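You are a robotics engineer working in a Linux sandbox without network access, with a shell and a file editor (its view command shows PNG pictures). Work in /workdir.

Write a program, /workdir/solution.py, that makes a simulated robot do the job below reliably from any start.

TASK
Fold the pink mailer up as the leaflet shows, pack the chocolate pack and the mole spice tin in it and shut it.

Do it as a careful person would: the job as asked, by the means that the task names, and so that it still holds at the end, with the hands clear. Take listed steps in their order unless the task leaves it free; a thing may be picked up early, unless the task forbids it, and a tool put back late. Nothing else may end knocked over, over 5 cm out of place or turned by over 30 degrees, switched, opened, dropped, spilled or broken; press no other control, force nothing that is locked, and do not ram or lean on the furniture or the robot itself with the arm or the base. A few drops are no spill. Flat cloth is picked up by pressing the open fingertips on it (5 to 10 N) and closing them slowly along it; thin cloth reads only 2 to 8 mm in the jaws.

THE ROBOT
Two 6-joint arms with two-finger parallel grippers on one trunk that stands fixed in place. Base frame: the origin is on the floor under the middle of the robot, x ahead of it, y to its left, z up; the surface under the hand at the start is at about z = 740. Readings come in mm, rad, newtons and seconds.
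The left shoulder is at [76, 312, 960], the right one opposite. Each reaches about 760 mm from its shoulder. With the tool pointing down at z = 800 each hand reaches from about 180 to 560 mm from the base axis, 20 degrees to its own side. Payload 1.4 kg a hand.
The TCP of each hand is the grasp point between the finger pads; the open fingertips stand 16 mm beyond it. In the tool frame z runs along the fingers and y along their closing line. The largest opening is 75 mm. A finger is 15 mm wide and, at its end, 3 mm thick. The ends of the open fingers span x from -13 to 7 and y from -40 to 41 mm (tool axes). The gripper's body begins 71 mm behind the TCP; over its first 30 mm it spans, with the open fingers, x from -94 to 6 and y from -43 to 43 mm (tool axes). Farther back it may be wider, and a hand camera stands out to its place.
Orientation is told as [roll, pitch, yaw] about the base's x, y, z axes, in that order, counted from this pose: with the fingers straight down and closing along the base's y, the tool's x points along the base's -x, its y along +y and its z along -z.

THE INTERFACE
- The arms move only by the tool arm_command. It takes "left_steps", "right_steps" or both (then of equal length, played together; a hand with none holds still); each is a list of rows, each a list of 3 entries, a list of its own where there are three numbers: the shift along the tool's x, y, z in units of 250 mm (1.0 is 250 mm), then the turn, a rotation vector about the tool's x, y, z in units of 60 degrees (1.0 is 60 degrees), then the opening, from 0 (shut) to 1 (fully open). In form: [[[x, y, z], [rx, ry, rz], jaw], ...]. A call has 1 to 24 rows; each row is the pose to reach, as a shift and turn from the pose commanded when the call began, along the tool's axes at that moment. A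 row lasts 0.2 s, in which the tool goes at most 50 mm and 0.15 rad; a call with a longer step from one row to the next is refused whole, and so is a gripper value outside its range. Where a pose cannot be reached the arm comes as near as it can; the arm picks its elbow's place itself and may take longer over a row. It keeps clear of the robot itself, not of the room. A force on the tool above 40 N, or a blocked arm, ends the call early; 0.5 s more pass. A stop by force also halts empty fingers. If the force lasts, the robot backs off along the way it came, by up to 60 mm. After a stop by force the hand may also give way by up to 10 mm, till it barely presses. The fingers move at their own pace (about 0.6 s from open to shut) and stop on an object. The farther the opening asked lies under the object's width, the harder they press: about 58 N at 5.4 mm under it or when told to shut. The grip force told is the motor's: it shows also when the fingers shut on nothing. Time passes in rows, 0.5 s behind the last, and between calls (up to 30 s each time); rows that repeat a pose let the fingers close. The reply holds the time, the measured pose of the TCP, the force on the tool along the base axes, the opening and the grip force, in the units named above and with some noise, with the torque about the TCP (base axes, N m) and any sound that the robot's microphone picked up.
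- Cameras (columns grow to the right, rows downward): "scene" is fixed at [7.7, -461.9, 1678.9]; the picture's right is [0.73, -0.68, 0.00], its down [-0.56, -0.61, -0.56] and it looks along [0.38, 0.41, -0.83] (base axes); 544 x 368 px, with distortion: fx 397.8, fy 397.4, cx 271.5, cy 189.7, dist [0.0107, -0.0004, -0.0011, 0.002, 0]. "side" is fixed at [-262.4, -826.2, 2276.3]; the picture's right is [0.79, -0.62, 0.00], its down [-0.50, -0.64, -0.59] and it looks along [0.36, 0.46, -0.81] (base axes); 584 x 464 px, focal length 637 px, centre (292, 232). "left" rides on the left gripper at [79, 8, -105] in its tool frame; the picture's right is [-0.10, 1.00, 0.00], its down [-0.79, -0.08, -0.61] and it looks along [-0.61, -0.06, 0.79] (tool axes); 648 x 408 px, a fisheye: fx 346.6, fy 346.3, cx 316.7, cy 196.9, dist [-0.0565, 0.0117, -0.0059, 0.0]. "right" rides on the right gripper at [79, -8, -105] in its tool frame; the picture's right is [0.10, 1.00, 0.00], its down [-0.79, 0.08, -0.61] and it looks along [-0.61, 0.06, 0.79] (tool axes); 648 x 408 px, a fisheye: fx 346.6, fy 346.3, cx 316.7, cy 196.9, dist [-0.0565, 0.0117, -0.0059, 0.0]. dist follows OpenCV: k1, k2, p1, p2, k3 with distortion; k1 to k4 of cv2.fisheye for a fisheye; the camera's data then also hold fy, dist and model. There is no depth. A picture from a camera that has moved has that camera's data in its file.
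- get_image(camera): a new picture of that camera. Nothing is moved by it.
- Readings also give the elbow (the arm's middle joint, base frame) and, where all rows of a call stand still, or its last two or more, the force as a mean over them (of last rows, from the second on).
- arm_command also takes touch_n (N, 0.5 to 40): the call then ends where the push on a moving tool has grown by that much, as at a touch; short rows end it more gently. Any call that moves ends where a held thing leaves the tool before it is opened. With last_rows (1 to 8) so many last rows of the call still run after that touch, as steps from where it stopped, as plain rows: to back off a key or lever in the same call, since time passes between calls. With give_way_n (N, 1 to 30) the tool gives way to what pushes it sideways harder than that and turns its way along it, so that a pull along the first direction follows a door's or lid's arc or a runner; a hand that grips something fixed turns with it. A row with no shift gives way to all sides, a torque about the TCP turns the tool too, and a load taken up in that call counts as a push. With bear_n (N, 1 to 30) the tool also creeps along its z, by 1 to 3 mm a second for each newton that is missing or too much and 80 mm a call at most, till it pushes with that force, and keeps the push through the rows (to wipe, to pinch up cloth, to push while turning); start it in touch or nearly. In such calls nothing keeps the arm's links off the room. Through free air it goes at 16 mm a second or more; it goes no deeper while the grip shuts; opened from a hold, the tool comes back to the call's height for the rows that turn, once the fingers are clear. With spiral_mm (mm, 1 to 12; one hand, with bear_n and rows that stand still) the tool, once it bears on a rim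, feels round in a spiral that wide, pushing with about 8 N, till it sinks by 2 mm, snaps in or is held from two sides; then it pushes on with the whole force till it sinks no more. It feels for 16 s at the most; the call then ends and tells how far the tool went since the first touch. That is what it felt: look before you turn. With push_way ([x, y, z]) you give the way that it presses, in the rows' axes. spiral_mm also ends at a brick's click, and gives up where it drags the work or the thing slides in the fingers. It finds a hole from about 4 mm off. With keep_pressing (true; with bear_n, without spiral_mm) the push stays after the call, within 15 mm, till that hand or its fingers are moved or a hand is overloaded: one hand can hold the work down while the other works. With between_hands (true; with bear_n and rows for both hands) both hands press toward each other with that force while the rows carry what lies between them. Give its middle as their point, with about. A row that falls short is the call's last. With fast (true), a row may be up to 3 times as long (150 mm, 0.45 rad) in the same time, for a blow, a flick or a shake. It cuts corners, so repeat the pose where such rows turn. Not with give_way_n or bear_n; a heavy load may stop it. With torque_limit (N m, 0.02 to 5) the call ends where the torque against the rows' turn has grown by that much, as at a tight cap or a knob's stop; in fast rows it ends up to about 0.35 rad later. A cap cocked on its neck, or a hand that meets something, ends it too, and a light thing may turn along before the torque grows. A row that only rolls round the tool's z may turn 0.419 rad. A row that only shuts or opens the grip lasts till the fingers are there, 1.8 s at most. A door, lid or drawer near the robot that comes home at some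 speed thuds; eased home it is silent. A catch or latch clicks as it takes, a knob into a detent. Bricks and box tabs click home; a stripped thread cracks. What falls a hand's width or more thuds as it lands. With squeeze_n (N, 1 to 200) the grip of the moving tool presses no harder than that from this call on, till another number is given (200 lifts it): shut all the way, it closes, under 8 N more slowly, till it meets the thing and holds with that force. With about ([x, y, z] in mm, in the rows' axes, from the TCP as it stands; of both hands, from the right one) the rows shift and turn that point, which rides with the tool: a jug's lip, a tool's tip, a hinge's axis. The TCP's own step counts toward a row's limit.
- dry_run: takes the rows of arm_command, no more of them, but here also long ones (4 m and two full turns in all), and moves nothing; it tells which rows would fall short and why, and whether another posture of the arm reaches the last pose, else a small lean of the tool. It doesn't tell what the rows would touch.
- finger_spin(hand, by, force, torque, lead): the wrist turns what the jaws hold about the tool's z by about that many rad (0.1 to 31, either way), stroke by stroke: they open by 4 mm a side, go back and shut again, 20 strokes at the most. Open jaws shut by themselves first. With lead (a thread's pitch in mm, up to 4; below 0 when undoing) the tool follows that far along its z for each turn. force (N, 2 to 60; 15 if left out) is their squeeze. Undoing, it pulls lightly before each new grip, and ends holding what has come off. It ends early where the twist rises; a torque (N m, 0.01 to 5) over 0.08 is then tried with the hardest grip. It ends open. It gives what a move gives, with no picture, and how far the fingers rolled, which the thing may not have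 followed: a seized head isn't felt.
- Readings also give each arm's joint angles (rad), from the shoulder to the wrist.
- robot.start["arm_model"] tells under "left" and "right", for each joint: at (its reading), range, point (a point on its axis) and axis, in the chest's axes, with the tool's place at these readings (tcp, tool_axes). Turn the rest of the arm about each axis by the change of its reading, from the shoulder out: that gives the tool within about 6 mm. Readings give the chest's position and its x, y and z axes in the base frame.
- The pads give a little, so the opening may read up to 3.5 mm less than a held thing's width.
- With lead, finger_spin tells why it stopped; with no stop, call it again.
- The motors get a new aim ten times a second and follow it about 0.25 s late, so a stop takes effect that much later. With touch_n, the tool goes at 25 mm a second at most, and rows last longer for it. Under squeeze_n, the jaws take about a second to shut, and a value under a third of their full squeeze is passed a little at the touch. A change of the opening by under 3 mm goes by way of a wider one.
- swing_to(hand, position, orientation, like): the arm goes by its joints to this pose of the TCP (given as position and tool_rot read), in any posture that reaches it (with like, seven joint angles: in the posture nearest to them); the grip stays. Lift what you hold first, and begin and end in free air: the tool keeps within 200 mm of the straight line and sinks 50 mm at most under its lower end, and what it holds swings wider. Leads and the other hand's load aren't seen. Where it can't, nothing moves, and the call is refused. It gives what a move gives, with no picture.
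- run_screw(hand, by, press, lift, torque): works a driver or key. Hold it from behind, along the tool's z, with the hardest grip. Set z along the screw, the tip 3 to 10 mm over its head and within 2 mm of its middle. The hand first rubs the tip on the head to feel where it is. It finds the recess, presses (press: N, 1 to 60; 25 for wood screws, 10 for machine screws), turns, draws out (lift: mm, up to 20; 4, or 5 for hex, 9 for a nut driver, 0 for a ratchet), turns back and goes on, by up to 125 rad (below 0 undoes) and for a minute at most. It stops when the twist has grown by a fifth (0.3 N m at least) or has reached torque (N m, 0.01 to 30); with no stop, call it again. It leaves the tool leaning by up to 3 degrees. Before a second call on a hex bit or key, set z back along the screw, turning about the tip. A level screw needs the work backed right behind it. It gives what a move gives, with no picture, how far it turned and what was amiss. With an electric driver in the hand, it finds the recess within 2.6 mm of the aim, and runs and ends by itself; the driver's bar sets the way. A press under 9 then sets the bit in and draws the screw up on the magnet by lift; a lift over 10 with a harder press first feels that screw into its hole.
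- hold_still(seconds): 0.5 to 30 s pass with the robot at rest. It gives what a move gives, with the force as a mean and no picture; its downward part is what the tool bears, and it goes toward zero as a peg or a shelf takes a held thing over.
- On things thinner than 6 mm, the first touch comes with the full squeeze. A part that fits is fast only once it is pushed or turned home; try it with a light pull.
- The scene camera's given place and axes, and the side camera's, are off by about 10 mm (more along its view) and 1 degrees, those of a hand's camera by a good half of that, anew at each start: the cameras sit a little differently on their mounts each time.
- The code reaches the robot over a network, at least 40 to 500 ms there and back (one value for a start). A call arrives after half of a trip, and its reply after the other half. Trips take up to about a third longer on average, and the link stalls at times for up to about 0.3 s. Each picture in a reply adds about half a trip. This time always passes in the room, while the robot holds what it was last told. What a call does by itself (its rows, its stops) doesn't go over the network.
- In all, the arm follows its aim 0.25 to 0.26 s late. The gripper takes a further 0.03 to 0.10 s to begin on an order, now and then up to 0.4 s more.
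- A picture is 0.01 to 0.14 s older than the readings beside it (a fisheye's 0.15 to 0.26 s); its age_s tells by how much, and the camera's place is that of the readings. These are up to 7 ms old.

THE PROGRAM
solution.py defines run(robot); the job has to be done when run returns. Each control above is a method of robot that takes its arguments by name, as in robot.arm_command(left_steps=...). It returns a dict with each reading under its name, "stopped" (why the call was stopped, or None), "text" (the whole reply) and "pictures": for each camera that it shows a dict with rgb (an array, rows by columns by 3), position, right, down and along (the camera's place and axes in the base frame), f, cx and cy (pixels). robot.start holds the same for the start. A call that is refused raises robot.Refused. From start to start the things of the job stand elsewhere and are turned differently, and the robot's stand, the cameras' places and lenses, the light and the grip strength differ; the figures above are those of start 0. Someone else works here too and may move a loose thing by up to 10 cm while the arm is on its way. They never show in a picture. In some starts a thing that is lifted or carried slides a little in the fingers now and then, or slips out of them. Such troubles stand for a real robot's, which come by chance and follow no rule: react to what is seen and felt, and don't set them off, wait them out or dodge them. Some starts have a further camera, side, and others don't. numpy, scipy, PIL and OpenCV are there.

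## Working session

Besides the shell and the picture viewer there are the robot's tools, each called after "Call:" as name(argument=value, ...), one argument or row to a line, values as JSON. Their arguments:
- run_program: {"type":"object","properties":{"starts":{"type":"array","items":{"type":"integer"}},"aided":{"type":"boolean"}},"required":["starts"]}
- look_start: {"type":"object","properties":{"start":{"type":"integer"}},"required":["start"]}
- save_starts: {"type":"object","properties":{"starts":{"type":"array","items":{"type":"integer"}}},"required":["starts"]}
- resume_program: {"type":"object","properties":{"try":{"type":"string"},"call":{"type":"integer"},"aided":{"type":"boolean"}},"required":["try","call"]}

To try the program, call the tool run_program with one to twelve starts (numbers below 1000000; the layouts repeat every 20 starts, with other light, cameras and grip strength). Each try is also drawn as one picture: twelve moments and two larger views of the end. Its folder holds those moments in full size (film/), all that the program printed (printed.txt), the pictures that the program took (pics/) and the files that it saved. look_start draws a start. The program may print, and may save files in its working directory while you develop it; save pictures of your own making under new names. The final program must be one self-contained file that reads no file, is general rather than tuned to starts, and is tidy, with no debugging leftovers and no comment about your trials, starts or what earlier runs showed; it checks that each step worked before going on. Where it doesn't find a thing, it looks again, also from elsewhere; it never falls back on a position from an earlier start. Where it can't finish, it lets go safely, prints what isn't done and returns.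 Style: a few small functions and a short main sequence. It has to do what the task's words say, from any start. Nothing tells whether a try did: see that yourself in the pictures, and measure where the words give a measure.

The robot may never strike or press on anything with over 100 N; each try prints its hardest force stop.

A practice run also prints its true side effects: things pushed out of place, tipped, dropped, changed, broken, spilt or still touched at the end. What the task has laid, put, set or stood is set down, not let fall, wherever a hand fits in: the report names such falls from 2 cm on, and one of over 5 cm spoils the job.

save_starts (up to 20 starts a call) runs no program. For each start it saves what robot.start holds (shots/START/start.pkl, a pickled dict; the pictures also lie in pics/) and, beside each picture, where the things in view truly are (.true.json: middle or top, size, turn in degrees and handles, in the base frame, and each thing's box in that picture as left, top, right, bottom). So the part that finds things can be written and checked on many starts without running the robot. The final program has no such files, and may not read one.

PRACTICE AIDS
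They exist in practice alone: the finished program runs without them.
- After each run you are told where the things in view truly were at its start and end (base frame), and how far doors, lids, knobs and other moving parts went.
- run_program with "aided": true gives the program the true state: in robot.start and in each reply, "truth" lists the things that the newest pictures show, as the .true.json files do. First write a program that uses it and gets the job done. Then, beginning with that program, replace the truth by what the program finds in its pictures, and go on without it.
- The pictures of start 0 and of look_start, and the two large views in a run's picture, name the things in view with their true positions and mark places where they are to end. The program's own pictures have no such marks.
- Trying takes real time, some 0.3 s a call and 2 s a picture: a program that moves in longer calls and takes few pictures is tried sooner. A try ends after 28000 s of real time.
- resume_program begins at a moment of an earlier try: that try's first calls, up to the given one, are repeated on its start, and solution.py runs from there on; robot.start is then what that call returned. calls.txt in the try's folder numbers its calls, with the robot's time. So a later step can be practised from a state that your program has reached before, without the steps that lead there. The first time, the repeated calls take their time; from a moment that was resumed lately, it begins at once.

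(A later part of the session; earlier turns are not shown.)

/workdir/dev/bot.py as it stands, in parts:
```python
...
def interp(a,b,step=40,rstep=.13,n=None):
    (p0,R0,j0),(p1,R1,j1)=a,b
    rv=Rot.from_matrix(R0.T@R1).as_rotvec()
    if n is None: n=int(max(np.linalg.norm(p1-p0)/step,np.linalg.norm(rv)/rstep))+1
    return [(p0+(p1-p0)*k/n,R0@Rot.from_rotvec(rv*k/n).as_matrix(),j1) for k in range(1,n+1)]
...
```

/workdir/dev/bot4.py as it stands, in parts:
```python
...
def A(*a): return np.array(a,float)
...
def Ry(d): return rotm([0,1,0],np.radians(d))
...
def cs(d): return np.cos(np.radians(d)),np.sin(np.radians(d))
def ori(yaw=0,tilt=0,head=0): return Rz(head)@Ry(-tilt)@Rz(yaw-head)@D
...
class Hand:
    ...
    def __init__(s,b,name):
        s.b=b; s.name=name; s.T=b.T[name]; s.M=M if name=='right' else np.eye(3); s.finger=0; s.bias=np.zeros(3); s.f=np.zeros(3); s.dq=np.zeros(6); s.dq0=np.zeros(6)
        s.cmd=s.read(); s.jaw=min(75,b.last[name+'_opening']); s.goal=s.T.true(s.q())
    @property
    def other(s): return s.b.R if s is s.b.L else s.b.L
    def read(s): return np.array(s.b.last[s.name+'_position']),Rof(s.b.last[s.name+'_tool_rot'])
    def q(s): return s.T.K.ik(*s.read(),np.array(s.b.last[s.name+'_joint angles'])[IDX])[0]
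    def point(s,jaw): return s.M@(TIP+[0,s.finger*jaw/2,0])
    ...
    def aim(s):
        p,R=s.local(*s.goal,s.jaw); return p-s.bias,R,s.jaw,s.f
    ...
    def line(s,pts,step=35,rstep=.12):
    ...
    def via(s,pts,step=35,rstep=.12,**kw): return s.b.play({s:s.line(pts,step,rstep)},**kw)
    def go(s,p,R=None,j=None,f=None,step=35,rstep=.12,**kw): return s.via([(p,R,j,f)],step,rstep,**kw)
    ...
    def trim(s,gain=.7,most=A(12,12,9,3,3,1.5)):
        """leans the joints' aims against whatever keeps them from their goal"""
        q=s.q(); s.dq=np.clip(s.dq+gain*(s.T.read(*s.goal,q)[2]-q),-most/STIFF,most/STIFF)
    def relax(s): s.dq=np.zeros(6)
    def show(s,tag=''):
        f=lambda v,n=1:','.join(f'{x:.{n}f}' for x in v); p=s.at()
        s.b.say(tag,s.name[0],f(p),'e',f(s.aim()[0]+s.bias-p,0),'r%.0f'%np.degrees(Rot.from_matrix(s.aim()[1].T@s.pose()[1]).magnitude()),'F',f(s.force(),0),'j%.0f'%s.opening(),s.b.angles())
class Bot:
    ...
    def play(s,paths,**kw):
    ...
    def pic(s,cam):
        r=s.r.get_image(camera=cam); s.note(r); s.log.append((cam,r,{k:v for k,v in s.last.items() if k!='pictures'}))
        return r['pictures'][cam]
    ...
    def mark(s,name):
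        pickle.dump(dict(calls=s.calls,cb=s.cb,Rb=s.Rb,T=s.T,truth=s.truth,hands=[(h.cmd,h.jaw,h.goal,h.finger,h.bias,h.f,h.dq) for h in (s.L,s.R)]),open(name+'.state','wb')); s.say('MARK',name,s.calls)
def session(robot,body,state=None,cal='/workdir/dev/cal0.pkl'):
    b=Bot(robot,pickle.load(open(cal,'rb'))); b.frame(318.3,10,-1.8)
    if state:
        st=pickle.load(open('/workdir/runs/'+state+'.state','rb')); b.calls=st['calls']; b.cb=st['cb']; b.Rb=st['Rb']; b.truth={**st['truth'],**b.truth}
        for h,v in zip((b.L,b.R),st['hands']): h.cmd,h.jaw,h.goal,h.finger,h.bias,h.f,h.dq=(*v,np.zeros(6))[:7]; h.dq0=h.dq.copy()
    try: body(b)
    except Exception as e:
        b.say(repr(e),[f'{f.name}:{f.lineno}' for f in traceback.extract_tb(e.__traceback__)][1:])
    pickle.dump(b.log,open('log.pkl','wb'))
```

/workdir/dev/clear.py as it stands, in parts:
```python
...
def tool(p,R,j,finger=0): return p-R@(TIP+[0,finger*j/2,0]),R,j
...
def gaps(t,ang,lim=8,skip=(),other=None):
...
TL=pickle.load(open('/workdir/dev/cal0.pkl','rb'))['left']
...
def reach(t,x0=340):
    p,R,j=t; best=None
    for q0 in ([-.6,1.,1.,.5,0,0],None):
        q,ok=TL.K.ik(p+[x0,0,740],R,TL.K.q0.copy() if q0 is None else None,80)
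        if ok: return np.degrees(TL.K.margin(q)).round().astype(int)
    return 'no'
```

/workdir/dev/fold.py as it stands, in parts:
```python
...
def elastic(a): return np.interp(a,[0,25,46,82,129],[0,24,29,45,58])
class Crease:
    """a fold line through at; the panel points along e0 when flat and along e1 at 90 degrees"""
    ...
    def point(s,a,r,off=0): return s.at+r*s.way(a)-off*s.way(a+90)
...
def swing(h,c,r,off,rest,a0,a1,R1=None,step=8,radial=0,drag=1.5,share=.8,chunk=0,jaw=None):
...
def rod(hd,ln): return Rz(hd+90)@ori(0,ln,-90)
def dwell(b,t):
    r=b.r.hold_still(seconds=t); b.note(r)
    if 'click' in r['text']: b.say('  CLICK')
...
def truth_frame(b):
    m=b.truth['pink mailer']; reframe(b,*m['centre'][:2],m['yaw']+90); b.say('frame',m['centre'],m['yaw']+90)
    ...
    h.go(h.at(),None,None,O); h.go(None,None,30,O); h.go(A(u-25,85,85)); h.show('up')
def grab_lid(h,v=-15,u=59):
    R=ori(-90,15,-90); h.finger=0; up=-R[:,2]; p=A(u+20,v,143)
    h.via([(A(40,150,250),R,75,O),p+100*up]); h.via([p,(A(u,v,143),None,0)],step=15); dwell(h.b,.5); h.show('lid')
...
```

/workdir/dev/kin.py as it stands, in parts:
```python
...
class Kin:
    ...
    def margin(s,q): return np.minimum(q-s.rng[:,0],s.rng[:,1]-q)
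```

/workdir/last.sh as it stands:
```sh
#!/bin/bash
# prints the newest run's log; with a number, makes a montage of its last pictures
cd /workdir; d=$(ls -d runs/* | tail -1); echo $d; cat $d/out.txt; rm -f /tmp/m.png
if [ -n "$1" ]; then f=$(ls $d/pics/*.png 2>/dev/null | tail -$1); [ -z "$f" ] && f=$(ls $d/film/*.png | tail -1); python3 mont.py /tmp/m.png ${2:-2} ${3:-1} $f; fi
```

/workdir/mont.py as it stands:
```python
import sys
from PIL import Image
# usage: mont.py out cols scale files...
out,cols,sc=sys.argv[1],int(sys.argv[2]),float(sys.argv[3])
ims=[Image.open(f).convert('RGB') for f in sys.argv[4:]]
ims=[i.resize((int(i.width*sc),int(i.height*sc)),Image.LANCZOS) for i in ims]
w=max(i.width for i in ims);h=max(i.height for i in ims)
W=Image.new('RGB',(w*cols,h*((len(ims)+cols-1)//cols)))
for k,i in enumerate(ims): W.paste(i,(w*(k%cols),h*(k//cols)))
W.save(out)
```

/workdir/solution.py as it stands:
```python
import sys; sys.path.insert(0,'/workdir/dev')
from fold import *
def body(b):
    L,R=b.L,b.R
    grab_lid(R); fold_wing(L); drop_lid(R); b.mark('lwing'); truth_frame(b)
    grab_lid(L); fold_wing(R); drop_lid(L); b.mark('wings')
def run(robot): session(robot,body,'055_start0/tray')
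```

Call:
resume_program(
  try="055_start0",
  call=263,
  aided=true,
)

```text
start 0: the program ran to its end; ended at 525 s after 0 calls; force stops 0; side effects: none; picture: runs/056_start0/film.png
truly, at the start (base frame, mm): pink mailer middle [318.0, 10.0, 741.0], turned -92.0 degrees; chocolate pack middle [591.0, 195.0, 750.0], turned -7.0 degrees; pink mailer inside top [322.0, 10.0, 743.0], turned -92.0 degrees; mole spice tin middle [509.0, -191.0, 750.0], turned -144.0 degrees; masa trough middle [531.0, -632.0, 752.0], turned -82.0 degrees; pink mailer left inner wall middle [323.0, 199.0, 741.0], turned to -0.0 degrees (shut 90.0, open 0.0); pink mailer right inner wall middle [313.0, -179.0, 741.0], turned to -0.0 degrees (shut 90.0, open 0.0); crank grip middle [705.0, -535.0, 767.0], turned -90.0 degrees; pink mailer left wall top middle [323.0, 165.0, 741.0], turned to -0.0 degrees (shut 90.0, open 0.0); pink mailer right wall top middle [314.0, -145.0, 741.0], turned to -0.0 degrees (shut 90.0, open 0.0); pink mailer left outer wall middle [322.0, 130.0, 741.0], turned to -0.0 degrees (shut 90.0, open 0.0)
truly, at the end (base frame, mm): pink mailer middle [434.0, 4.0, 741.0], turned -92.0 degrees; chocolate pack middle [604.0, 139.0, 750.0], turned 10.0 degrees; pink mailer inside top [438.0, 4.0, 743.0], turned -92.0 degrees; mole spice tin middle [509.0, -191.0, 750.0], turned -144.0 degrees; pink mailer right wall top middle [432.0, -81.0, 805.0], turned to 82.0 degrees (shut 90.0, open 0.0); pink mailer right lid wing middle [502.0, -98.0, 853.0], turned to -0.0 degrees (shut 90.0, open 0.0); pink mailer left wall top middle [436.0, 90.0, 805.0], turned to 83.2 degrees (shut 90.0, open 0.0); pink mailer right front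 ear middle [400.0, -80.0, 774.0], turned to 89.4 degrees (shut 90.0, open 0.0); pink mailer right outer wall middle [432.0, -84.0, 773.0], turned to 89.5 degrees (shut 90.0, open 0.0); pink mailer right inner wall middle [432.0, -77.0, 775.0], turned to 97.3 degrees (shut 90.0, open 0.0); pink mailer left lid wing middle [504.0, 102.0, 853.0], turned to 9.3 degrees (shut 90.0, open 0.0); pink mailer left front ear middle [405.0, 90.0, 774.0], turned to 89.4 degrees (shut 90.0, open 0.0); pink mailer left outer wall middle [436.0, 93.0, 773.0], turned to 89.5 degrees (shut 90.0, open 0.0); pink mailer right back ear middle [465.0, -82.0, 774.0], turned to 89.4 degrees (shut 90.0, open 0.0); pink mailer left inner wall middle [436.0, 86.0, 775.0], turned to 96.1 degrees (shut 90.0, open 0.0); pink mailer left back ear middle [469.0, 88.0, 774.0], turned to 89.4 degrees (shut 90.0, open 0.0)
truly, parts that move: pink mailer left inner wall turns from 90 (shut) to 0 (open) degrees: -0 at the start, -0 to 96.2 on the way, 96.1 at the end; pink mailer right inner wall turns from 90 (shut) to 0 (open) degrees: -0 at the start, -0 to 111.6 on the way, 97.3 at the end; pink mailer left wall top turns from 90 (shut) to 0 (open) degrees: -0 at the start, -0 to 83.2 on the way, 83.2 at the end; pink mailer right wall top turns from 90 (shut) to 0 (open) degrees: -0 at the start, -0 to 88.2 on the way, 82 at the end; pink mailer left outer wall turns from 90 (shut) to 0 (open) degrees: -0 at the start, -0 to 89.5 on the way, 89.5 at the end; pink mailer left front ear turns from 90 (shut) to 0 (open) degrees: 89.4 at the start, 89.4 to 89.4 on the way, 89.4 at the end; pink mailer front wall turns from 90 (shut) to 0 (open) degrees: 84.6 at the start, 84.5 to 84.6 on the way, 84.5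 at the end; pink mailer left back ear turns from 90 (shut) to 0 (open) degrees: 89.4 at the start, 89.4 to 89.4 on the way, 89.4 at the end
```

```bash
cd /workdir; ./last.sh | cut -c1-200
```

```text
runs/056_start0
RuntimeError('unreachable right [ 40. 150. 250.] [  0. -15. -90.] [ 0.38  0.7   0.74  1.57  1.36 -1.15]') ['body:5', 'grab_lid:140', 'via:45', 'play:79']
```

```bash
cd /workdir; cat > /tmp/c.py <<'E'
import sys; sys.path.insert(0,'/workdir/dev')
from clear import *
for x0 in (434,400):
  for th,fw in ((15,0),(25,0),(15,10)):
    R=Ry(-fw)@ori(-90,th,-90)
    print(x0,th,fw,[ (v,z,reach(tool(A(65,v,z),R,0),x0)[3]) for v,z in ((-15,143),(-15,165),(100,165),(170,165))])
E
python3 /tmp/c.py
```

```text
Traceback (most recent call last):
  File "/tmp/c.py", line 6, in <module>
    print(x0,th,fw,[ (v,z,reach(tool(A(65,v,z),R,0),x0)[3]) for v,z in ((-15,143),(-15,165),(100,165),(170,165))])
                          ~~~~~~~~~~~~~~~~~~~~~~~~~~~~~^^^
IndexError: string index out of range
```

```bash
cd /workdir; sed -i 's/,x0)\[3\])/,x0).__repr__()[6:-1])/' /tmp/c.py; python3 /tmp/c.py; python3 -c "
import sys; sys.path.insert(0,'dev')
from clear import *
print(np.degrees(TL.K.rng).round().tolist()); print(TL.K.pt, TL.K.ax, TL.K.q0)"
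```

```text
434 15 0 [(-15, 143, ''), (-15, 165, ''), (100, 165, '[149,  67,  42,   9,  74,  53]'), (170, 165, '[157,  75,  55,  13,  74,  45]')]
434 25 0 [(-15, 143, '[140,  51,  18,   8,  67,  63]'), (-15, 165, ''), (100, 165, '[152,  73,  53,  17,  65,  51]'), (170, 165, '[160,  78,  61,  17,  64,  41]')]
434 15 10 [(-15, 143, '[135,  61,  36,  20,  82,  65]'), (-15, 165, '[135,  58,  25,  12,  82,  65]'), (100, 165, '[147,  81,  66,  29,  79,  54]'), (170, 165, '[156,  87,  76,  31,  77,  46]')]
400 15 0 [(-15, 143, '[135,  54,  21,   5,  76,  67]'), (-15, 165, ''), (100, 165, '[147,  78,  60,  17,  75,  55]'), (170, 165, '[155,  84,  71,  19,  74,  46]')]
400 25 0 [(-15, 143, '[138,  68,  50,  24,  68,  65]'), (-15, 165, '[138,  68,  43,  19,  68,  65]'), (100, 165, '[151,  83,  69,  24,  65,  52]'), (170, 165, '[160,  87,  75,  23,  64,  43]')]
400 15 10 [(-15, 143, '[133,  71,  55,  29,  83,  68]'), (-15, 165, '[133,  71,  50,  24,  83,  68]'), (100, 165, '[145,  88,  78,  34,  79,  56]'), (170, 165, '[154,  94,  86,  35,  77,  47]')]
[[-148.0, 173.0], [-88.0, 118.0], [2.0, 175.0], [-88.0, 88.0], [2.0, 178.0], [-118.0, 118.0]]
[[  59.9  300.   919.1]
 [  75.9  311.9  960. ]
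 [ 166.3  379.4 1198.7]
 [ 368.3  530.3 1192.7]
 [ 400.4  554.2 1119. ]
 [ 368.8  530.9 1083.5]] [[ 0.    0.   -1.  ]
 [-0.6   0.8   0.  ]
 [-0.6   0.8   0.  ]
 [-0.6   0.8   0.  ]
 [ 0.8   0.6   0.01]
 [-0.   -0.01  1.  ]] [-0.64  0.44  1.39  1.3   1.58 -0.64]
```

```bash
cd /workdir; python3 - <<'E'
s=open('dev/fold.py').read()
i=s.index('def grab_lid')
s=s[:i]+'''LIDUP=Ry(-7); HINGE=A(59,0,64)
def onlid(v,s,off=0): return HINGE+LIDUP@A(off,v,s)
def grab_lid(h,v=-10):
    R=LIDUP@ori(-90,20,-90); h.finger=0; p=onlid(v,82)
    h.via([(A(50,200,165),R,75,O),A(78,130,165),A(78,v+8,165)]); h.via([p+24*U,(p,None,0)],step=15); dwell(h.b,.5); h.show('lid')
def drop_lid(h):
    p,R,_,_=h.aim(); h.go(None,None,50,O); h.via([p+A(8,8,22),A(60,130,168),A(50,200,165)]); h.show('dropped')
def fold_wing(h,top=145,r=42):
    c=Crease(onlid(76.7,58),V,LIDUP@-U,5.5); h.finger=0; R0=rod(-90,70); p=c.point(0,r,0)+28*U
    h.via([(A(50,220,140),R0,0,O),p+60*V+15*Z,p]); h.show('wing')
    swing(h,c,r,7,0,-20,50,step=10,chunk=4)
    swing(h,c,r,4,0,50,100,rod(-80,70),step=10,chunk=3)
    swing(h,c,r,4,0,100,top,rod(-55,70),step=7,chunk=2); dwell(h.b,4); h.show('top'); h.other.show()
    h.relax(); swing(h,c,r,6,150,top,70,rod(-80,70),step=20); h.via([(h.aim()[0]+70*V+20*Z,None,None,O)]); h.show('off')
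'''
open('dev/fold.py','w').write(s)
E
```

```text
(no output)
```

Call:
resume_program(
  try="055_start0",
  call=263,
  aided=true,
)

```text
start 0: the program ran to its end; ended at 534 s after 3 calls; force stops 0; side effects: gift box lid is still touched; gift box flap is still touched; picture: runs/057_start0/film.png
truly, at the start (base frame, mm): pink mailer middle [318.0, 10.0, 741.0], turned -92.0 degrees; chocolate pack middle [591.0, 195.0, 750.0], turned -7.0 degrees; pink mailer inside top [322.0, 10.0, 743.0], turned -92.0 degrees; mole spice tin middle [509.0, -191.0, 750.0], turned -144.0 degrees; masa trough middle [531.0, -632.0, 752.0], turned -82.0 degrees; pink mailer left inner wall middle [323.0, 199.0, 741.0], turned to -0.0 degrees (shut 90.0, open 0.0); pink mailer right inner wall middle [313.0, -179.0, 741.0], turned to -0.0 degrees (shut 90.0, open 0.0); crank grip middle [705.0, -535.0, 767.0], turned -90.0 degrees; pink mailer left wall top middle [323.0, 165.0, 741.0], turned to -0.0 degrees (shut 90.0, open 0.0); pink mailer right wall top middle [314.0, -145.0, 741.0], turned to -0.0 degrees (shut 90.0, open 0.0); pink mailer left outer wall middle [322.0, 130.0, 741.0], turned to -0.0 degrees (shut 90.0, open 0.0)
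truly, at the end (base frame, mm): pink mailer middle [444.0, 5.0, 741.0], turned -92.0 degrees; chocolate pack middle [604.0, 139.0, 750.0], turned 10.0 degrees; pink mailer inside top [448.0, 5.0, 743.0], turned -92.0 degrees; mole spice tin middle [509.0, -191.0, 750.0], turned -144.0 degrees; pink mailer tuck flap middle [483.0, 4.0, 931.0], turned to 1.8 degrees (shut 90.0, open 0.0); pink mailer lid middle [494.0, 4.0, 854.0], turned to 10.9 degrees (shut 90.0, open 0.0); pink mailer left lid wing middle [494.0, 103.0, 853.0], turned to 9.3 degrees (shut 90.0, open 0.0); pink mailer right lid wing middle [490.0, -96.0, 854.0], turned to -0.0 degrees (shut 90.0, open 0.0); pink mailer left wall top middle [447.0, 91.0, 805.0], turned to 83.1 degrees (shut 90.0, open 0.0); pink mailer back wall middle [498.0, 3.0, 773.0], turned to 86.1 degrees (shut 90.0, open 0.0); pink mailer right wall top middle [441.0, -80.0, 805.0], turned to 82.0 degrees (shut 90.0, open 0.0); pink mailer left front ear middle [416.0, 92.0, 774.0], turned to 89.4 degrees (shut 90.0, open 0.0); pink mailer left inner wall middle [447.0, 87.0, 775.0], turned to 96.2 degrees (shut 90.0, open 0.0); pink mailer left outer wall middle [448.0, 94.0, 773.0], turned to 89.5 degrees (shut 90.0, open 0.0); pink mailer right back ear middle [472.0, -81.0, 773.0], turned to 89.4 degrees (shut 90.0, open 0.0); pink mailer front wall middle [390.0, 8.0, 773.0], turned to 84.5 degrees (shut 90.0, open 0.0)
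truly, parts that move: pink mailer left inner wall turns from 90 (shut) to 0 (open) degrees: -0 at the start, -0 to 96.2 on the way, 96.2 at the end; pink mailer right inner wall turns from 90 (shut) to 0 (open) degrees: -0 at the start, -0 to 97.3 on the way, 97.3 at the end; pink mailer left wall top turns from 90 (shut) to 0 (open) degrees: -0 at the start, -0 to 83.2 on the way, 83.1 at the end; pink mailer right wall top turns from 90 (shut) to 0 (open) degrees: -0 at the start, -0 to 82 on the way, 82 at the end; pink mailer left outer wall turns from 90 (shut) to 0 (open) degrees: -0 at the start, -0 to 89.5 on the way, 89.5 at the end; pink mailer right lid wing turns from 90 (shut) to 0 (open) degrees: -0 at the start, -0 to -0 on the way, -0 at the end; pink mailer right front ear turns from 90 (shut) to 0 (open) degrees: 89.4 at the start, 89.4 to 89.4 on the way, 89.4 at the end; pink mailer right outer wall turns from 90 (shut) to 0 (open) degrees: 89.5 at the start, 89.5 to 89.5 on the way, 89.5 at the end
```

```bash
cd /workdir; ./last.sh | cut -c1-200
```

```text
runs/057_start0
lid r 53.1,-14.7,152.6 e -4,3,-7 r2 F 4,-4,10 j2 BW=86 LBE=89 LFE=89 LIW=96 LLW=9 LOW=90 LWT=83 lid=11 RBE=89 RWT=82 TF=2 box=10,1,1/-2/t0
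RuntimeError('unreachable left [ 50. 220. 140.] [-70.  -0.  -0.] [-0.2   1.34  0.54  1.83  0.39 -0.62]') ['body:5', 'fold_wing:147', 'via:45', 'play:79']
```

```bash
cd /workdir; cat > dev/mock.py <<'E'
"""kinematic stand-in for the robot: checks reach, row length and the body limit"""
from bot4 import *
class Mock:
    class Refused(Exception): pass
    def __init__(s,state=None,start=0):
        s.start=pickle.load(open(f'/workdir/shots/{start}/start.pkl','rb')); s.K={h:Kin(s.start,h) for h in H}; s.last=dict(s.start); s.last.pop('pictures'); s.last['text']=''; s.last['stopped']=None
        s.cmd={h:(np.array(s.start[h+'_position']),Rof(s.start[h+'_tool_rot'])) for h in H}; s.q={h:s.K[h].q0.copy() for h in H}; s.rows=0; s.worst={}
        if state:
            st=pickle.load(open('/workdir/runs/'+state+'.state','rb'))
            for h,v in zip(H,st['hands']): s.put(h,*v[0],v[1],first=True)
            s.start={**s.start,**s.last}
    def put(s,h,p,R,j,first=False):
        s.cmd[h]=(p,R); q,ok=s.K[h].ik(p,R,s.q[h],100 if first else 40); s.q[h]=q
        m=np.degrees(s.K[h].margin(q)); W=np.r_[[(79,0,-105)],[(x,y,z) for x in (-94,6) for y in (-43,43) for z in (-71,-101)]]@R.T+p
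        s.worst[h]=np.minimum(s.worst.get(h,999),np.r_[m,np.maximum(W[:,0]-190,W[:,2]-862).min()])
        qq=np.zeros(7); qq[IDX]=q
        s.last.update({h+'_position':p.tolist(),h+'_tool_rot':Rot.from_matrix(R@D).as_euler('xyz').tolist(),h+'_joint angles':qq.tolist(),h+'_opening':j})
    def arm_command(s,**kw):
        for h in H:
            p0,R0=s.cmd[h]
            for d,r,j in kw.get(h+'_steps',[]):
                p,R=p0+R0@np.array(d)*250,R0@Rot.from_rotvec(np.array(r)*np.pi/3).as_matrix()
                if np.linalg.norm(p-s.cmd[h][0])>50 or Rot.from_matrix(R.T@s.cmd[h][1]).magnitude()>.15: raise s.Refused('row too long')
                s.put(h,p,R,j*75)
        s.rows+=max(len(kw.get(h+'_steps',[])) for h in H)+3
        return dict(s.last)
    def hold_still(s,seconds): s.rows+=seconds*5; return dict(s.last)
    def get_image(s,camera): return {**s.last,'pictures':s.start['pictures']}
    def report(s,tag): print(tag,'t=%.0f'%(s.rows/5),{h[0]:v.round().astype(int).tolist() for h,v in s.worst.items()}); s.worst={}
def check(body,state,x=None):
    os.chdir('/tmp'); m=Mock(state)
    def wrapped(b):
        b.mark=m.report
        if x is not None: b.cb=A(x,0,740); b.Rb=np.eye(3); b.truth['pink mailer']=dict(centre=[x,0,741],yaw=-90)
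        body(b)
    session(m,wrapped,state); m.report('end'); l=open('/tmp/out.txt').read().strip().split('\n')[-1]
    if 'Error' in l or 'Refused' in l: print(l)
E
cat > /tmp/c.py <<'E'
import sys; sys.path.insert(0,'/workdir/dev')
from clear import *
from fold import rod
for x0 in (434,400):
  for hd,ln in ((-90,70),(-90,55),(-90,45),(-80,55),(-70,55),(-70,70),(-55,70),(-55,55)):
    print(x0,hd,ln,[reach(tool(A(u,v,122),rod(hd,ln),0),x0).__repr__()[7:-2] for u,v in ((80,180),(80,120),(10,77),(25,45))])
E
python3 /tmp/c.py
```

```text
434 -90 70 ['142,  44,  35,   4,  19, 101', '149,  54,  55,  32,  18, 115', '155,  72,  80,  66,  19,  99', '159,  70,  83,  74,  20,  90']
434 -90 55 ['145,  54,  45,  14,  33, 112', '151,  58,  53,  28,  33, 112', '158,  76,  86,  53,  34, 102', '160,  73,  82,  55,  35,  96']
434 -90 45 ['147,  57,  46,  16,  43, 116', '154,  59,  50,  25,  43, 110', '160,  77,  83,  46,  44, 101', '157,  73,  76,  46,  45,  96']
434 -80 55 ['144,  66,  69,  39,  33, 108', '151,  69,  75,  52,  35,  96', '157,  83,  71,  72,  37,  86', '160,  80,  76,  74,  39,  81']
434 -70 55 ['143,  75,  86,  60,  36,  93', '151,  77,  82,  71,  39,  82', '158,  89,  60,  88,  43,  73', '159,  86,  65,  87,  45,  68']
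434 -70 70 ['140,  73,  78,  81,  21,  85', '148,  74,  72,  78,  26,  71', '155,  83,  51,  58,  31,  62', '159,  80,  55,  56,  35,  57']
434 -55 70 ['141,  80,  57,  60,  32,  61', '150,  80,  55,  51,  39,  53', '158,  87,  37,  37,  46,  47', '159,  84,  42,  38,  50,  44']
434 -55 55 ['144,  85,  67,  86,  43,  72', '152,  85,  65,  83,  49,  63', '160,  96,  46,  70,  54,  56', '156,  92,  51,  70,  57,  52']
400 -90 70 ['142,  55,  59,  15,  19, 100', '149,  63,  72,  41,  18, 115', '155,  78,  69,  73,  19,  98', '159,  76,  72,  82,  21,  88']
400 -90 55 ['144,  64,  65,  24,  33, 112', '152,  67,  71,  37,  33, 112', '158,  83,  74,  59,  34, 100', '159,  80,  79,  62,  35,  94']
400 -90 45 ['147,  67,  65,  25,  43, 116', '154,  69,  69,  34,  43, 109', '160,  84,  78,  52,  45, 100', '156,  80,  84,  53,  45,  95']
400 -80 55 ['143,  74,  83,  45,  33, 109', '151,  76,  85,  58,  35,  96', '158,  89,  61,  77,  38,  85', '159,  86,  66,  80,  40,  80']
400 -70 55 ['143,  82,  75,  64,  36,  93', '151,  83,  71,  76,  39,  81', '159,  95,  50,  84,  43,  72', '158,  91,  55,  82,  46,  67']
400 -70 70 ['140,  78,  68,  85,  21,  86', '148,  79,  62,  73,  26,  71', '156,  88,  42,  53,  32,  61', '160,  85,  46,  50,  36,  56']
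400 -55 70 ['140,  85,  48,  56,  31,  61', '150,  84,  46,  46,  39,  52', '159,  91,  29,  32,  47,  46', '157,  88,  34,  32,  52,  44']
400 -55 55 ['143,  91,  57,  87,  43,  72', '153,  91,  55,  79,  49,  63', '159, 101,  38,  67,  55,  55', '155,  97,  43,  66,  59,  51']
```

```bash
cd /workdir
python3 - <<'E'
s=open('dev/fold.py').read()
s=s.replace("p=onlid(v,82)","p=onlid(v,90)").replace("(A(50,200,165),R,75,O),A(78,130,165),A(78,v+8,165)]); h.via([p+24*U","(A(50,200,168),R,75,O),A(78,130,168),A(78,v+8,168)]); h.via([p+24*U").replace("p+A(8,8,22)","p+A(8,8,16)")
s=s.replace("R0=rod(-90,70); p=c.point(0,r,0)+28*U","R0=rod(-86,62); p=c.point(0,r,0)+25*U").replace("(A(50,220,140),R0,0,O),p+60*V+15*Z,p]","(A(40,200,130),R0,0,O),p+45*V+10*Z,p]").replace("rod(-80,70)","rod(-76,65)").replace("rod(-55,70)","rod(-55,65)")
open('dev/fold.py','w').write(s)
E
cat > /tmp/k.py <<'E'
import sys; sys.path.insert(0,'/workdir/dev'); sys.path.insert(0,'/workdir')
import mock,solution,re
st=re.search(r"body,'(.*?)'",open('/workdir/solution.py').read()).group(1)
mock.check(solution.body,st,*map(float,sys.argv[1:]))
E
python3 /tmp/k.py
```

```text
lwing t=28 {'l': [139, 56, 45, 18, 22, 50, 100], 'r': [134, 55, 19, 11, 73, 44, 91]}
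wings t=58 {'l': [137, 61, 30, 15, 24, 37, 171], 'r': [141, 65, 43, 17, 27, 44, 130]}
end t=58 {}
```

Call:
resume_program(
  try="055_start0",
  call=263,
  aided=true,
)

```text
start 0: the program ran to its end; ended at 600 s after 34 calls; force stops 0; side effects: none; picture: runs/058_start0/film.png
truly, at the start (base frame, mm): pink mailer middle [318.0, 10.0, 741.0], turned -92.0 degrees; chocolate pack middle [591.0, 195.0, 750.0], turned -7.0 degrees; pink mailer inside top [322.0, 10.0, 743.0], turned -92.0 degrees; mole spice tin middle [509.0, -191.0, 750.0], turned -144.0 degrees; masa trough middle [531.0, -632.0, 752.0], turned -82.0 degrees; pink mailer left inner wall middle [323.0, 199.0, 741.0], turned to -0.0 degrees (shut 90.0, open 0.0); pink mailer right inner wall middle [313.0, -179.0, 741.0], turned to -0.0 degrees (shut 90.0, open 0.0); crank grip middle [705.0, -535.0, 767.0], turned -90.0 degrees; pink mailer left wall top middle [323.0, 165.0, 741.0], turned to -0.0 degrees (shut 90.0, open 0.0); pink mailer right wall top middle [314.0, -145.0, 741.0], turned to -0.0 degrees (shut 90.0, open 0.0); pink mailer left outer wall middle [322.0, 130.0, 741.0], turned to -0.0 degrees (shut 90.0, open 0.0)
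truly, at the end (base frame, mm): pink mailer middle [437.0, 6.0, 741.0], turned -91.0 degrees; chocolate pack middle [604.0, 139.0, 750.0], turned 10.0 degrees; pink mailer inside top [441.0, 6.0, 743.0], turned -91.0 degrees; mole spice tin middle [509.0, -191.0, 750.0], turned -144.0 degrees; pink mailer right lid wing middle [468.0, -68.0, 855.0], turned to 99.1 degrees (shut 90.0, open 0.0); pink mailer right wall top middle [435.0, -80.0, 805.0], turned to 81.9 degrees (shut 90.0, open 0.0); pink mailer right outer wall middle [435.0, -83.0, 773.0], turned to 89.6 degrees (shut 90.0, open 0.0); pink mailer right back ear middle [466.0, -80.0, 773.0], turned to 89.4 degrees (shut 90.0, open 0.0); pink mailer right inner wall middle [435.0, -76.0, 775.0], turned to 97.4 degrees (shut 90.0, open 0.0); pink mailer right front ear middle [403.0, -79.0, 774.0], turned to 89.4 degrees (shut 90.0, open 0.0); pink mailer left lid wing middle [470.0, 82.0, 855.0], turned to 90.6 degrees (shut 90.0, open 0.0); pink mailer left wall top middle [439.0, 91.0, 805.0], turned to 83.1 degrees (shut 90.0, open 0.0); pink mailer lid middle [492.0, 5.0, 854.0], turned to 1.9 degrees (shut 90.0, open 0.0); pink mailer tuck flap middle [492.0, 5.0, 932.0], turned to 0.7 degrees (shut 90.0, open 0.0); pink mailer left back ear middle [469.0, 90.0, 773.0], turned to 89.4 degrees (shut 90.0, open 0.0); pink mailer left outer wall middle [439.0, 94.0, 773.0], turned to 89.6 degrees (shut 90.0, open 0.0)
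truly, parts that move: pink mailer left inner wall turns from 90 (shut) to 0 (open) degrees: -0 at the start, -0 to 96.2 on the way, 96.2 at the end; pink mailer right inner wall turns from 90 (shut) to 0 (open) degrees: -0 at the start, -0 to 97.4 on the way, 97.4 at the end; pink mailer left wall top turns from 90 (shut) to 0 (open) degrees: -0 at the start, -0 to 83.2 on the way, 83.1 at the end; pink mailer right wall top turns from 90 (shut) to 0 (open) degrees: -0 at the start, -0 to 82 on the way, 81.9 at the end; pink mailer left outer wall turns from 90 (shut) to 0 (open) degrees: -0 at the start, -0 to 89.6 on the way, 89.6 at the end; pink mailer right lid wing turns from 90 (shut) to 0 (open) degrees: -0 at the start, -0 to 168.4 on the way, 99.1 at the end; pink mailer right front ear turns from 90 (shut) to 0 (open) degrees: 89.4 at the start, 89.4 to 89.4 on the way, 89.4 at the end; pink mailer right outer wall turns from 90 (shut) to 0 (open) degrees: 89.5 at the start, 89.5 to 89.6 on the way, 89.6 at the end
```

```bash
cd /workdir; ./last.sh | cut -c1-200
```

```text
runs/058_start0
lid r 49.9,-12.7,157.1 e -2,1,-4 r1 F 4,-3,7 j2 BW=85 LBE=89 LFE=89 LIW=96 LLW=9 LOW=90 LWT=83 lid=10 RBE=89 RWT=82 TF=2 box=4,2,1/-2/t0
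wing l 75.7,121.1,120.9 e 1,-2,0 r0 F 5,1,-1 j0 
a=53 r=42 l 22.6,107.4,119.5 e 2,3,-1 r0 F 6,3,-2 j0 BW=86 LLW=50 box=4,2,1/-1/t0
a=100 r=42 l 10.2,73.4,117.5 e -0,1,-1 r0 F 3,2,-3 j0 FW=84 LLW=100 box=4,4,1/-1/t0
a=147 r=37 l 28.7,48.1,118.4 e -4,-3,-0 r1 F -1,1,-2 j0 BW=87 LLW=155 TF=1 box=5,6,1/-2/t0
top l 28.7,48.0,118.6 e -4,-3,-1 r1 F -0,0,-3 j0 LLW=156
 r 45.2,-17.5,156.6 e 3,6,-3 r1 F -2,5,2 j2 
a=67 r=42 l 16.5,98.6,115.8 e -2,-1,1 r1 F -4,-1,2 j0 LLW=91 lid=9 box=5,6,2/-2/t0
off l 14.5,167.2,137.0 e 0,0,-0 r0 F -4,-2,1 j0 
dropped r 47.8,200.8,162.9 e 2,-2,2 r1 F 6,-2,0 j50 lid=2 ROW=90 box=2,6,1/-1/t0
MARK lwing 280
frame [436.0, 10.0, 741.0] -1.0
lid l 48.4,-9.2,152.1 e -0,0,1 r0 F 6,-3,1 j2 lid=9 RIW=97 box=6,-2,3/-1/t1
wing r 76.4,118.0,120.7 e 1,-1,1 r0 F 7,1,-3 j0 lid=8 RFE=89 box=5,-1,3/-1/t1
a=57 r=40 r 22.8,104.3,118.9 e 2,3,-1 r1 F 8,2,-2 j0 lid=7 RLW=40 box=-6,-1,2/-2/t1
a=102 r=40 r 12.8,72.3,117.0 e -3,-1,-1 r1 F 5,4,-1 j0 RLW=108 box=-6,-1,2/-1/t1
a=148 r=41 r 26.8,44.4,119.2 e -2,-1,-1 r1 F 2,0,-1 j0 lid=8 RLW=168 box=-2,-7,3/0/t1
top r 26.9,44.5,119.1 e -2,-2,-1 r1 F -3,2,-0 j0 
 l 41.1,-15.2,152.4 e 7,6,1 r1 F 5,0,2 j2 
a=67 r=41 r 17.3,98.1,116.7 e -3,-3,0 r1 F -4,-0,1 j0 lid=6 RLW=99 box=4,-4,4/0/t3
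off r 14.4,166.5,134.2 e 0,-1,3 r0 F -1,-1,-3 j0 
dropped l 49.5,201.9,163.2 e 0,-1,2 r1 F 5,-1,1 j50 lid=2 box=1,-4,1/-1/t0
MARK wings 297
```

```bash
cd /workdir
cat >> dev/fold.py <<'E'
LH=A(56,0,64.5)
def way(a): return cs(a)[0]*U+cs(a)[1]*Z
def onflap(L,phi,r,v=0): return LH+99.6*way(L)+r*way(L+phi)+v*V
def standoff(R,n): return 1.5+max(-n@R@A(x,y,0) for x in (-11,4) for y in (-2.5,2.5))
def back_up(h):
    h.finger=0; R=rod(-97,62); h.via([(A(60,200,110),rod(-88,62),0,O),A(92,150,90),(A(85,0,50),R)]); h.go(A(62,0,48),step=8); h.show('back')
def prefold(h,top=95,L1=100,v=15,r=25):
    o=h.other; po,Ro,jo,_=o.aim(); R0=ori(-90,35,-90); h.finger=0
    p=onflap(90,0,r,v); h.via([(A(50,200,190),LIDUP@R0,60,O),p+60*V+10*Z]); h.via([p,(p,R0,0)],step=15); dwell(h.b,.4); h.show('flap')
    for t0,t1 in ((0,.35),(.35,.7),(.7,1)):
        pts=[]; hp=[]
        for t in np.linspace(t0,t1,7)[1:]:
            L=90+(L1-90)*min(1,2*t); phi=top*t; f=(10.6*elastic(phi)-11*(L-90))/100
            pts.append((onflap(L,phi,r,v),Ry(90-L-phi)@R0,0,f*way(L-90))); hp.append((po,Ro,jo,-f*U))
        h.b.play({h:pts,o:hp}); h.trim(); o.trim(); h.show('%.0f'%phi)
    dwell(h.b,3); o.show(); h.relax(); o.relax()
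    back=np.linspace(top,40,8)[1:]
    h.b.play({h:[(onflap(92,phi,r,v),Ry(-2-phi)@R0,0,O) for phi in back],o:[(po,Ro,jo,O)]})
    p,R,_,_=h.aim(); h.go(None,None,40); h.via([p-50*R[:,2],(p-50*R[:,2]+A(10,30,30),None,0)]); h.show('let go')
def tuck(h,r=38,v=10):
    o=h.other; po,Ro,jo,_=o.aim(); h.finger=0
    def pose(L,phi,f):
        n=way(L+phi-90); R=rod(np.interp(L+phi,[150,250],[-88,-60]),48); return onflap(L,phi,r,v)+standoff(R,n)*n,R,0,-f*n
    p,R,_,_=pose(85,30,0); h.via([(p+A(-20,60,25),R),p+10*Z,p],step=20)
    for keys in (((95,48,2),(105,60,5)),((113,72,7),(120,85,9)),((126,96,11),(133,105,12)),((140,109,12),(147,109,12)),((152,107,12),(157,104,12))):
        pts=h.line([pose(*k) for k in keys],step=6,rstep=.06); h.b.play({h:pts,o:[(po,Ro,jo,-max(0,q[3][0])*U) for q in pts]}); h.trim(); o.trim(); h.show(keys[-1][:2])
E
cat > solution.py <<'E'
import sys; sys.path.insert(0,'/workdir/dev')
from fold import *
def body(b):
    L,R=b.L,b.R
    truth_frame(b); back_up(R); prefold(L); b.mark('prefold'); tuck(L); R.show(); b.mark('tucked'); b.pic('left')
def run(robot): session(robot,body,'058_start0/wings')
E
python3 /tmp/k.py
```

```text
end t=12 {'l': [129, 73, 28, 15, 52, 31, 100], 'r': [142, 40, 39, 26, 26, 93, 156]}
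RuntimeError('unreachable left [ 13.77  15.   164.33] [  86.72   -2.29 -124.93] [ 0.78  0.65  2.56 -1.63  1.72 -1.52]') ['wrapped:35', 'body:5', 'prefold:166', 'play:79']
```

```bash
cd /workdir; cat > /tmp/c.py <<'E'
import sys; sys.path.insert(0,'/workdir/dev')
from clear import *
from fold import *
for x0 in (437,):
  for th,v in ((35,15),(50,35),(60,45),(70,50)):
    R0=ori(-90,th,-90)
    for L,phi in ((90,0),(95,45),(95,80),(95,100)):
        t=tool(onflap(L,phi,25,v),Ry(90-L-phi)@R0,3)
        print(x0,th,L,phi,reach(t,x0).__repr__()[7:-2],gaps(t,dict(BW=86,lid=L-86,flap=phi,LLW=92,RLW=92,FW=85,LOW=90,LWT=90,LIW=90,LFE=90,LBE=90),skip=['flap']))
E
python3 /tmp/c.py
```

```text
437 35 90 0 146,  71,  46,  21,  57,  60 
437 35 95 45 134, 101,  49,  71,  85,  52 
437 35 95 80 129,  81,  32,   2,  79,  32 
437 35 95 100 129,  57,  41, -30,  81,  18 
437 50 90 0 153,  80,  68,  38,  42,  57 
437 50 95 45 145,  99,  41,  60,  62,  48 
437 50 95 80 141,  82,  27,  -3,  70,  31 
437 50 95 100 141,  59,  35, -31,  69,  20 fing-/LLW:-1
437 60 90 0 158,  83,  78,  48,  31,  57 
437 60 95 45 151, 102,  40,  54,  46,  46 
437 60 95 80 149,  81,  28,  -4,  52,  31 
437 60 95 100 149,  61,  35, -29,  51,  21 fing-/LLW:3 tip-/LLW:5
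437 70 90 0 160,  84,  86,  60,  21,  60 
437 70 95 45 157,  99,  40,  48,  32,  47 
437 70 95 80 155,  79,  31,  -2,  36,  30 
437 70 95 100 155,  63,  37, -24,  35,  21 tip-/LLW:4 fing-/LLW:5
```

```bash
cd /workdir; sed -i 's/def prefold(h,top=95,L1=100/def prefold(h,top=85,L1=84/; s/f=(10.6\*elastic(phi)-11\*(L-90))\/100/f=10.6*elastic(phi)\/100/; s/onflap(92,phi,r,v),Ry(-2-phi)/onflap(86,phi,r,v),Ry(4-phi)/' dev/fold.py; python3 /tmp/k.py
```

```text
prefold t=21 {'l': [132, 73, 33, 13, 52, 31, 122], 'r': [142, 40, 39, 26, 26, 93, 156]}
tucked t=36 {'l': [147, 69, 42, 24, 39, 54, 84], 'r': [154, 47, 56, 56, 27, 95, 233]}
end t=36 {}
```

Call:
resume_program(
  try="058_start0",
  call=297,
  aided=true,
)

```text
start 0: the program ran to its end; ended at 609 s after 5 calls; force stops 0; side effects: gift box flap is still touched; picture: runs/059_start0/film.png
truly, at the start (base frame, mm): pink mailer middle [318.0, 10.0, 741.0], turned -92.0 degrees; chocolate pack middle [591.0, 195.0, 750.0], turned -7.0 degrees; pink mailer inside top [322.0, 10.0, 743.0], turned -92.0 degrees; mole spice tin middle [509.0, -191.0, 750.0], turned -144.0 degrees; masa trough middle [531.0, -632.0, 752.0], turned -82.0 degrees; pink mailer left inner wall middle [323.0, 199.0, 741.0], turned to -0.0 degrees (shut 90.0, open 0.0); pink mailer right inner wall middle [313.0, -179.0, 741.0], turned to -0.0 degrees (shut 90.0, open 0.0); crank grip middle [705.0, -535.0, 767.0], turned -90.0 degrees; pink mailer left wall top middle [323.0, 165.0, 741.0], turned to -0.0 degrees (shut 90.0, open 0.0); pink mailer right wall top middle [314.0, -145.0, 741.0], turned to -0.0 degrees (shut 90.0, open 0.0); pink mailer left outer wall middle [322.0, 130.0, 741.0], turned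 to -0.0 degrees (shut 90.0, open 0.0)
truly, at the end (base frame, mm): pink mailer middle [438.0, 5.0, 742.0], turned -91.0 degrees; chocolate pack middle [604.0, 139.0, 750.0], turned 10.0 degrees; pink mailer inside top [442.0, 5.0, 743.0], turned -91.0 degrees; mole spice tin middle [509.0, -191.0, 750.0], turned -144.0 degrees; pink mailer back wall middle [491.0, 5.0, 774.0], turned to 87.4 degrees (shut 90.0, open 0.0); pink mailer tuck flap middle [493.0, 4.0, 933.0], turned to 1.0 degrees (shut 90.0, open 0.0); pink mailer lid middle [493.0, 4.0, 855.0], turned to 1.9 degrees (shut 90.0, open 0.0); pink mailer right back ear middle [467.0, -80.0, 773.0], turned to 89.4 degrees (shut 90.0, open 0.0); pink mailer right lid wing middle [469.0, -69.0, 855.0], turned to 99.1 degrees (shut 90.0, open 0.0); pink mailer right inner wall middle [437.0, -76.0, 775.0], turned to 97.4 degrees (shut 90.0, open 0.0); pink mailer right wall top middle [437.0, -80.0, 805.0], turned to 81.9 degrees (shut 90.0, open 0.0); pink mailer right outer wall middle [437.0, -83.0, 773.0], turned to 89.6 degrees (shut 90.0, open 0.0); pink mailer left back ear middle [470.0, 90.0, 773.0], turned to 89.4 degrees (shut 90.0, open 0.0); pink mailer left lid wing middle [471.0, 81.0, 855.0], turned to 90.6 degrees (shut 90.0, open 0.0); pink mailer left inner wall middle [440.0, 87.0, 775.0], turned to 96.2 degrees (shut 90.0, open 0.0); pink mailer left wall top middle [439.0, 91.0, 806.0], turned to 83.1 degrees (shut 90.0, open 0.0)
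truly, parts that move: pink mailer left inner wall turns from 90 (shut) to 0 (open) degrees: -0 at the start, -0 to 96.2 on the way, 96.2 at the end; pink mailer right inner wall turns from 90 (shut) to 0 (open) degrees: -0 at the start, -0 to 97.4 on the way, 97.4 at the end; pink mailer left wall top turns from 90 (shut) to 0 (open) degrees: -0 at the start, -0 to 83.2 on the way, 83.1 at the end; pink mailer right wall top turns from 90 (shut) to 0 (open) degrees: -0 at the start, -0 to 82 on the way, 81.9 at the end; pink mailer left outer wall turns from 90 (shut) to 0 (open) degrees: -0 at the start, -0 to 89.6 on the way, 89.6 at the end; pink mailer right lid wing turns from 90 (shut) to 0 (open) degrees: -0 at the start, -0 to 168.4 on the way, 99.1 at the end; pink mailer right front ear turns from 90 (shut) to 0 (open) degrees: 89.4 at the start, 89.4 to 89.4 on the way, 89.4 at the end; pink mailer right outer wall turns from 90 (shut) to 0 (open) degrees: 89.5 at the start, 89.5 to 89.6 on the way, 89.6 at the end
```

```bash
cd /workdir; ./last.sh 1 | cut -c1-200
```

```text
runs/059_start0
frame [437.0, 6.0, 741.0] -1.0
back r 59.7,0.3,46.4 e 2,-2,2 r0 F 8,-0,-2 j0 BW=87 LBE=89 LIW=96 LLW=91 LOW=90 LWT=83 lid=2 RBE=89 RIW=97 RLW=99 ROW=90 RWT=82 box=0,0,1/-1/t0
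Refused('0.4 is not a number from 0.5 to 30') ['body:5', 'prefold:160', 'dwell:41', 'call:67', '_answer:53']
```

```bash
cd /workdir; sed -i 's/dwell(h.b,.4)/dwell(h.b,.5)/' dev/fold.py
```

```text
(no output)
```

Call:
resume_program(
  try="058_start0",
  call=297,
  aided=true,
)

```text
start 0: the program ran to its end; ended at 645 s after 19 calls; force stops 0; side effects: gift box lid is still touched; picture: runs/060_start0/film.png
truly, at the start (base frame, mm): pink mailer middle [318.0, 10.0, 741.0], turned -92.0 degrees; chocolate pack middle [591.0, 195.0, 750.0], turned -7.0 degrees; pink mailer inside top [322.0, 10.0, 743.0], turned -92.0 degrees; mole spice tin middle [509.0, -191.0, 750.0], turned -144.0 degrees; masa trough middle [531.0, -632.0, 752.0], turned -82.0 degrees; pink mailer left inner wall middle [323.0, 199.0, 741.0], turned to -0.0 degrees (shut 90.0, open 0.0); pink mailer right inner wall middle [313.0, -179.0, 741.0], turned to -0.0 degrees (shut 90.0, open 0.0); crank grip middle [705.0, -535.0, 767.0], turned -90.0 degrees; pink mailer left wall top middle [323.0, 165.0, 741.0], turned to -0.0 degrees (shut 90.0, open 0.0); pink mailer right wall top middle [314.0, -145.0, 741.0], turned to -0.0 degrees (shut 90.0, open 0.0); pink mailer left outer wall middle [322.0, 130.0, 741.0], turned to -0.0 degrees (shut 90.0, open 0.0)
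truly, at the end (base frame, mm): pink mailer middle [361.0, -21.0, 741.0], turned -80.0 degrees; chocolate pack middle [604.0, 139.0, 750.0], turned 10.0 degrees; pink mailer inside top [365.0, -21.0, 743.0], turned -80.0 degrees; mole spice tin middle [509.0, -191.0, 750.0], turned -144.0 degrees; pink mailer lid middle [375.0, -19.0, 837.0], turned to 51.2 degrees (shut 90.0, open 0.0); pink mailer left lid wing middle [347.0, 54.0, 819.0], turned to 90.4 degrees (shut 90.0, open 0.0); pink mailer left wall top middle [346.0, 62.0, 805.0], turned to 82.9 degrees (shut 90.0, open 0.0); pink mailer back wall middle [412.0, -12.0, 773.0], turned to 89.0 degrees (shut 90.0, open 0.0); pink mailer left inner wall middle [346.0, 59.0, 775.0], turned to 96.3 degrees (shut 90.0, open 0.0); pink mailer left outer wall middle [345.0, 66.0, 773.0], turned to 89.6 degrees (shut 90.0, open 0.0); pink mailer left front ear middle [314.0, 57.0, 774.0], turned to 89.4 degrees (shut 90.0, open 0.0); pink mailer tuck flap middle [310.0, -31.0, 866.0], turned to 44.9 degrees (shut 90.0, open 0.0); pink mailer front wall middle [307.0, -31.0, 773.0], turned to 84.5 degrees (shut 90.0, open 0.0); pink mailer right lid wing middle [374.0, -94.0, 819.0], turned to 98.8 degrees (shut 90.0, open 0.0); pink mailer right wall top middle [376.0, -105.0, 805.0], turned to 81.9 degrees (shut 90.0, open 0.0); pink mailer right back ear middle [405.0, -100.0, 772.0], turned to 89.4 degrees (shut 90.0, open 0.0)
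truly, parts that move: pink mailer left inner wall turns from 90 (shut) to 0 (open) degrees: -0 at the start, -0 to 96.3 on the way, 96.3 at the end; pink mailer right inner wall turns from 90 (shut) to 0 (open) degrees: -0 at the start, -0 to 97.4 on the way, 97.4 at the end; pink mailer left wall top turns from 90 (shut) to 0 (open) degrees: -0 at the start, -0 to 83.1 on the way, 82.9 at the end; pink mailer right wall top turns from 90 (shut) to 0 (open) degrees: -0 at the start, -0 to 81.9 on the way, 81.9 at the end; pink mailer left outer wall turns from 90 (shut) to 0 (open) degrees: -0 at the start, -0 to 89.6 on the way, 89.6 at the end; pink mailer right lid wing turns from 90 (shut) to 0 (open) degrees: 99.1 at the start, 98.8 to 99.1 on the way, 98.8 at the end; pink mailer right outer wall turns from 90 (shut) to 0 (open) degrees: 89.6 at the start, 89.6 to 89.6 on the way, 89.6 at the end; pink mailer right back ear turns from 90 (shut) to 0 (open) degrees: 89.4 at the start, 89.4 to 89.4 on the way, 89.4 at the end
```

```bash
cd /workdir; ./last.sh 1 | cut -c1-200
```

```text
runs/060_start0
frame [437.0, 6.0, 741.0] -1.0
back r 60.1,0.5,46.6 e 2,-2,1 r0 F 10,-0,-3 j0 BW=87 LBE=89 LIW=96 LLW=91 LOW=90 LWT=83 lid=2 RBE=89 RIW=97 RLW=99 ROW=90 RWT=82 box=0,0,1/-1/t0
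flap l 56.8,16.4,190.2 e -1,-1,-1 r1 F -6,1,1 j2 TF=1 box=2,-2,2/-1/t0
30 l 53.9,17.6,188.0 e -1,-2,-2 r0 F 3,-2,3 j2 TF=28 box=1,-2,4/-1/t3
59 l 48.0,16.4,179.2 e -2,-1,-1 r0 F 2,-1,1 j2 TF=58 box=1,-2,6/-1/t5
85 l 41.4,17.0,168.1 e 1,-1,0 r0 F -2,0,2 j2 lid=1 TF=84 box=0,-2,5/-1/t3
 r 58.9,-2.4,46.9 e 3,1,1 r1 F 5,0,-1 j0 
let go l 34.5,74.9,245.3 e -0,-0,2 r0 F 0,-0,-3 j0 lid=0 TF=40 box=4,-4,1/-1/t0
MARK prefold 309
(105, 60) l -7.6,13.9,165.8 e 2,-3,9 r2 F 6,-0,-0 j0 LLW=90 lid=3 TF=45 box=-61,-6,1/5/t0
(120, 85) l -20.0,4.4,160.4 e -11,6,-19 r5 F 1,4,12 j0 BW=88 lid=10 box=-62,-14,1/5/t0
(133, 105) l -23.7,24.6,101.6 e -17,-14,9 r7 F 0,0,2 j0 FW=84 LFE=89 lid=39 box=-59,-20,1/9/t0
(147, 109) l -36.1,13.6,87.6 e -11,-3,-3 r3 F 1,-0,2 j0 lid=45 box=-65,-25,1/9/t0
(157, 104) l -42.3,8.3,76.0 e -11,3,-9 r3 F 1,2,5 j0 BW=89 lid=51 box=-76,-28,1/10/t0
 r 60.1,-2.6,50.6 e 2,1,-3 r1 F -5,1,2 j0 
MARK tucked 315
```

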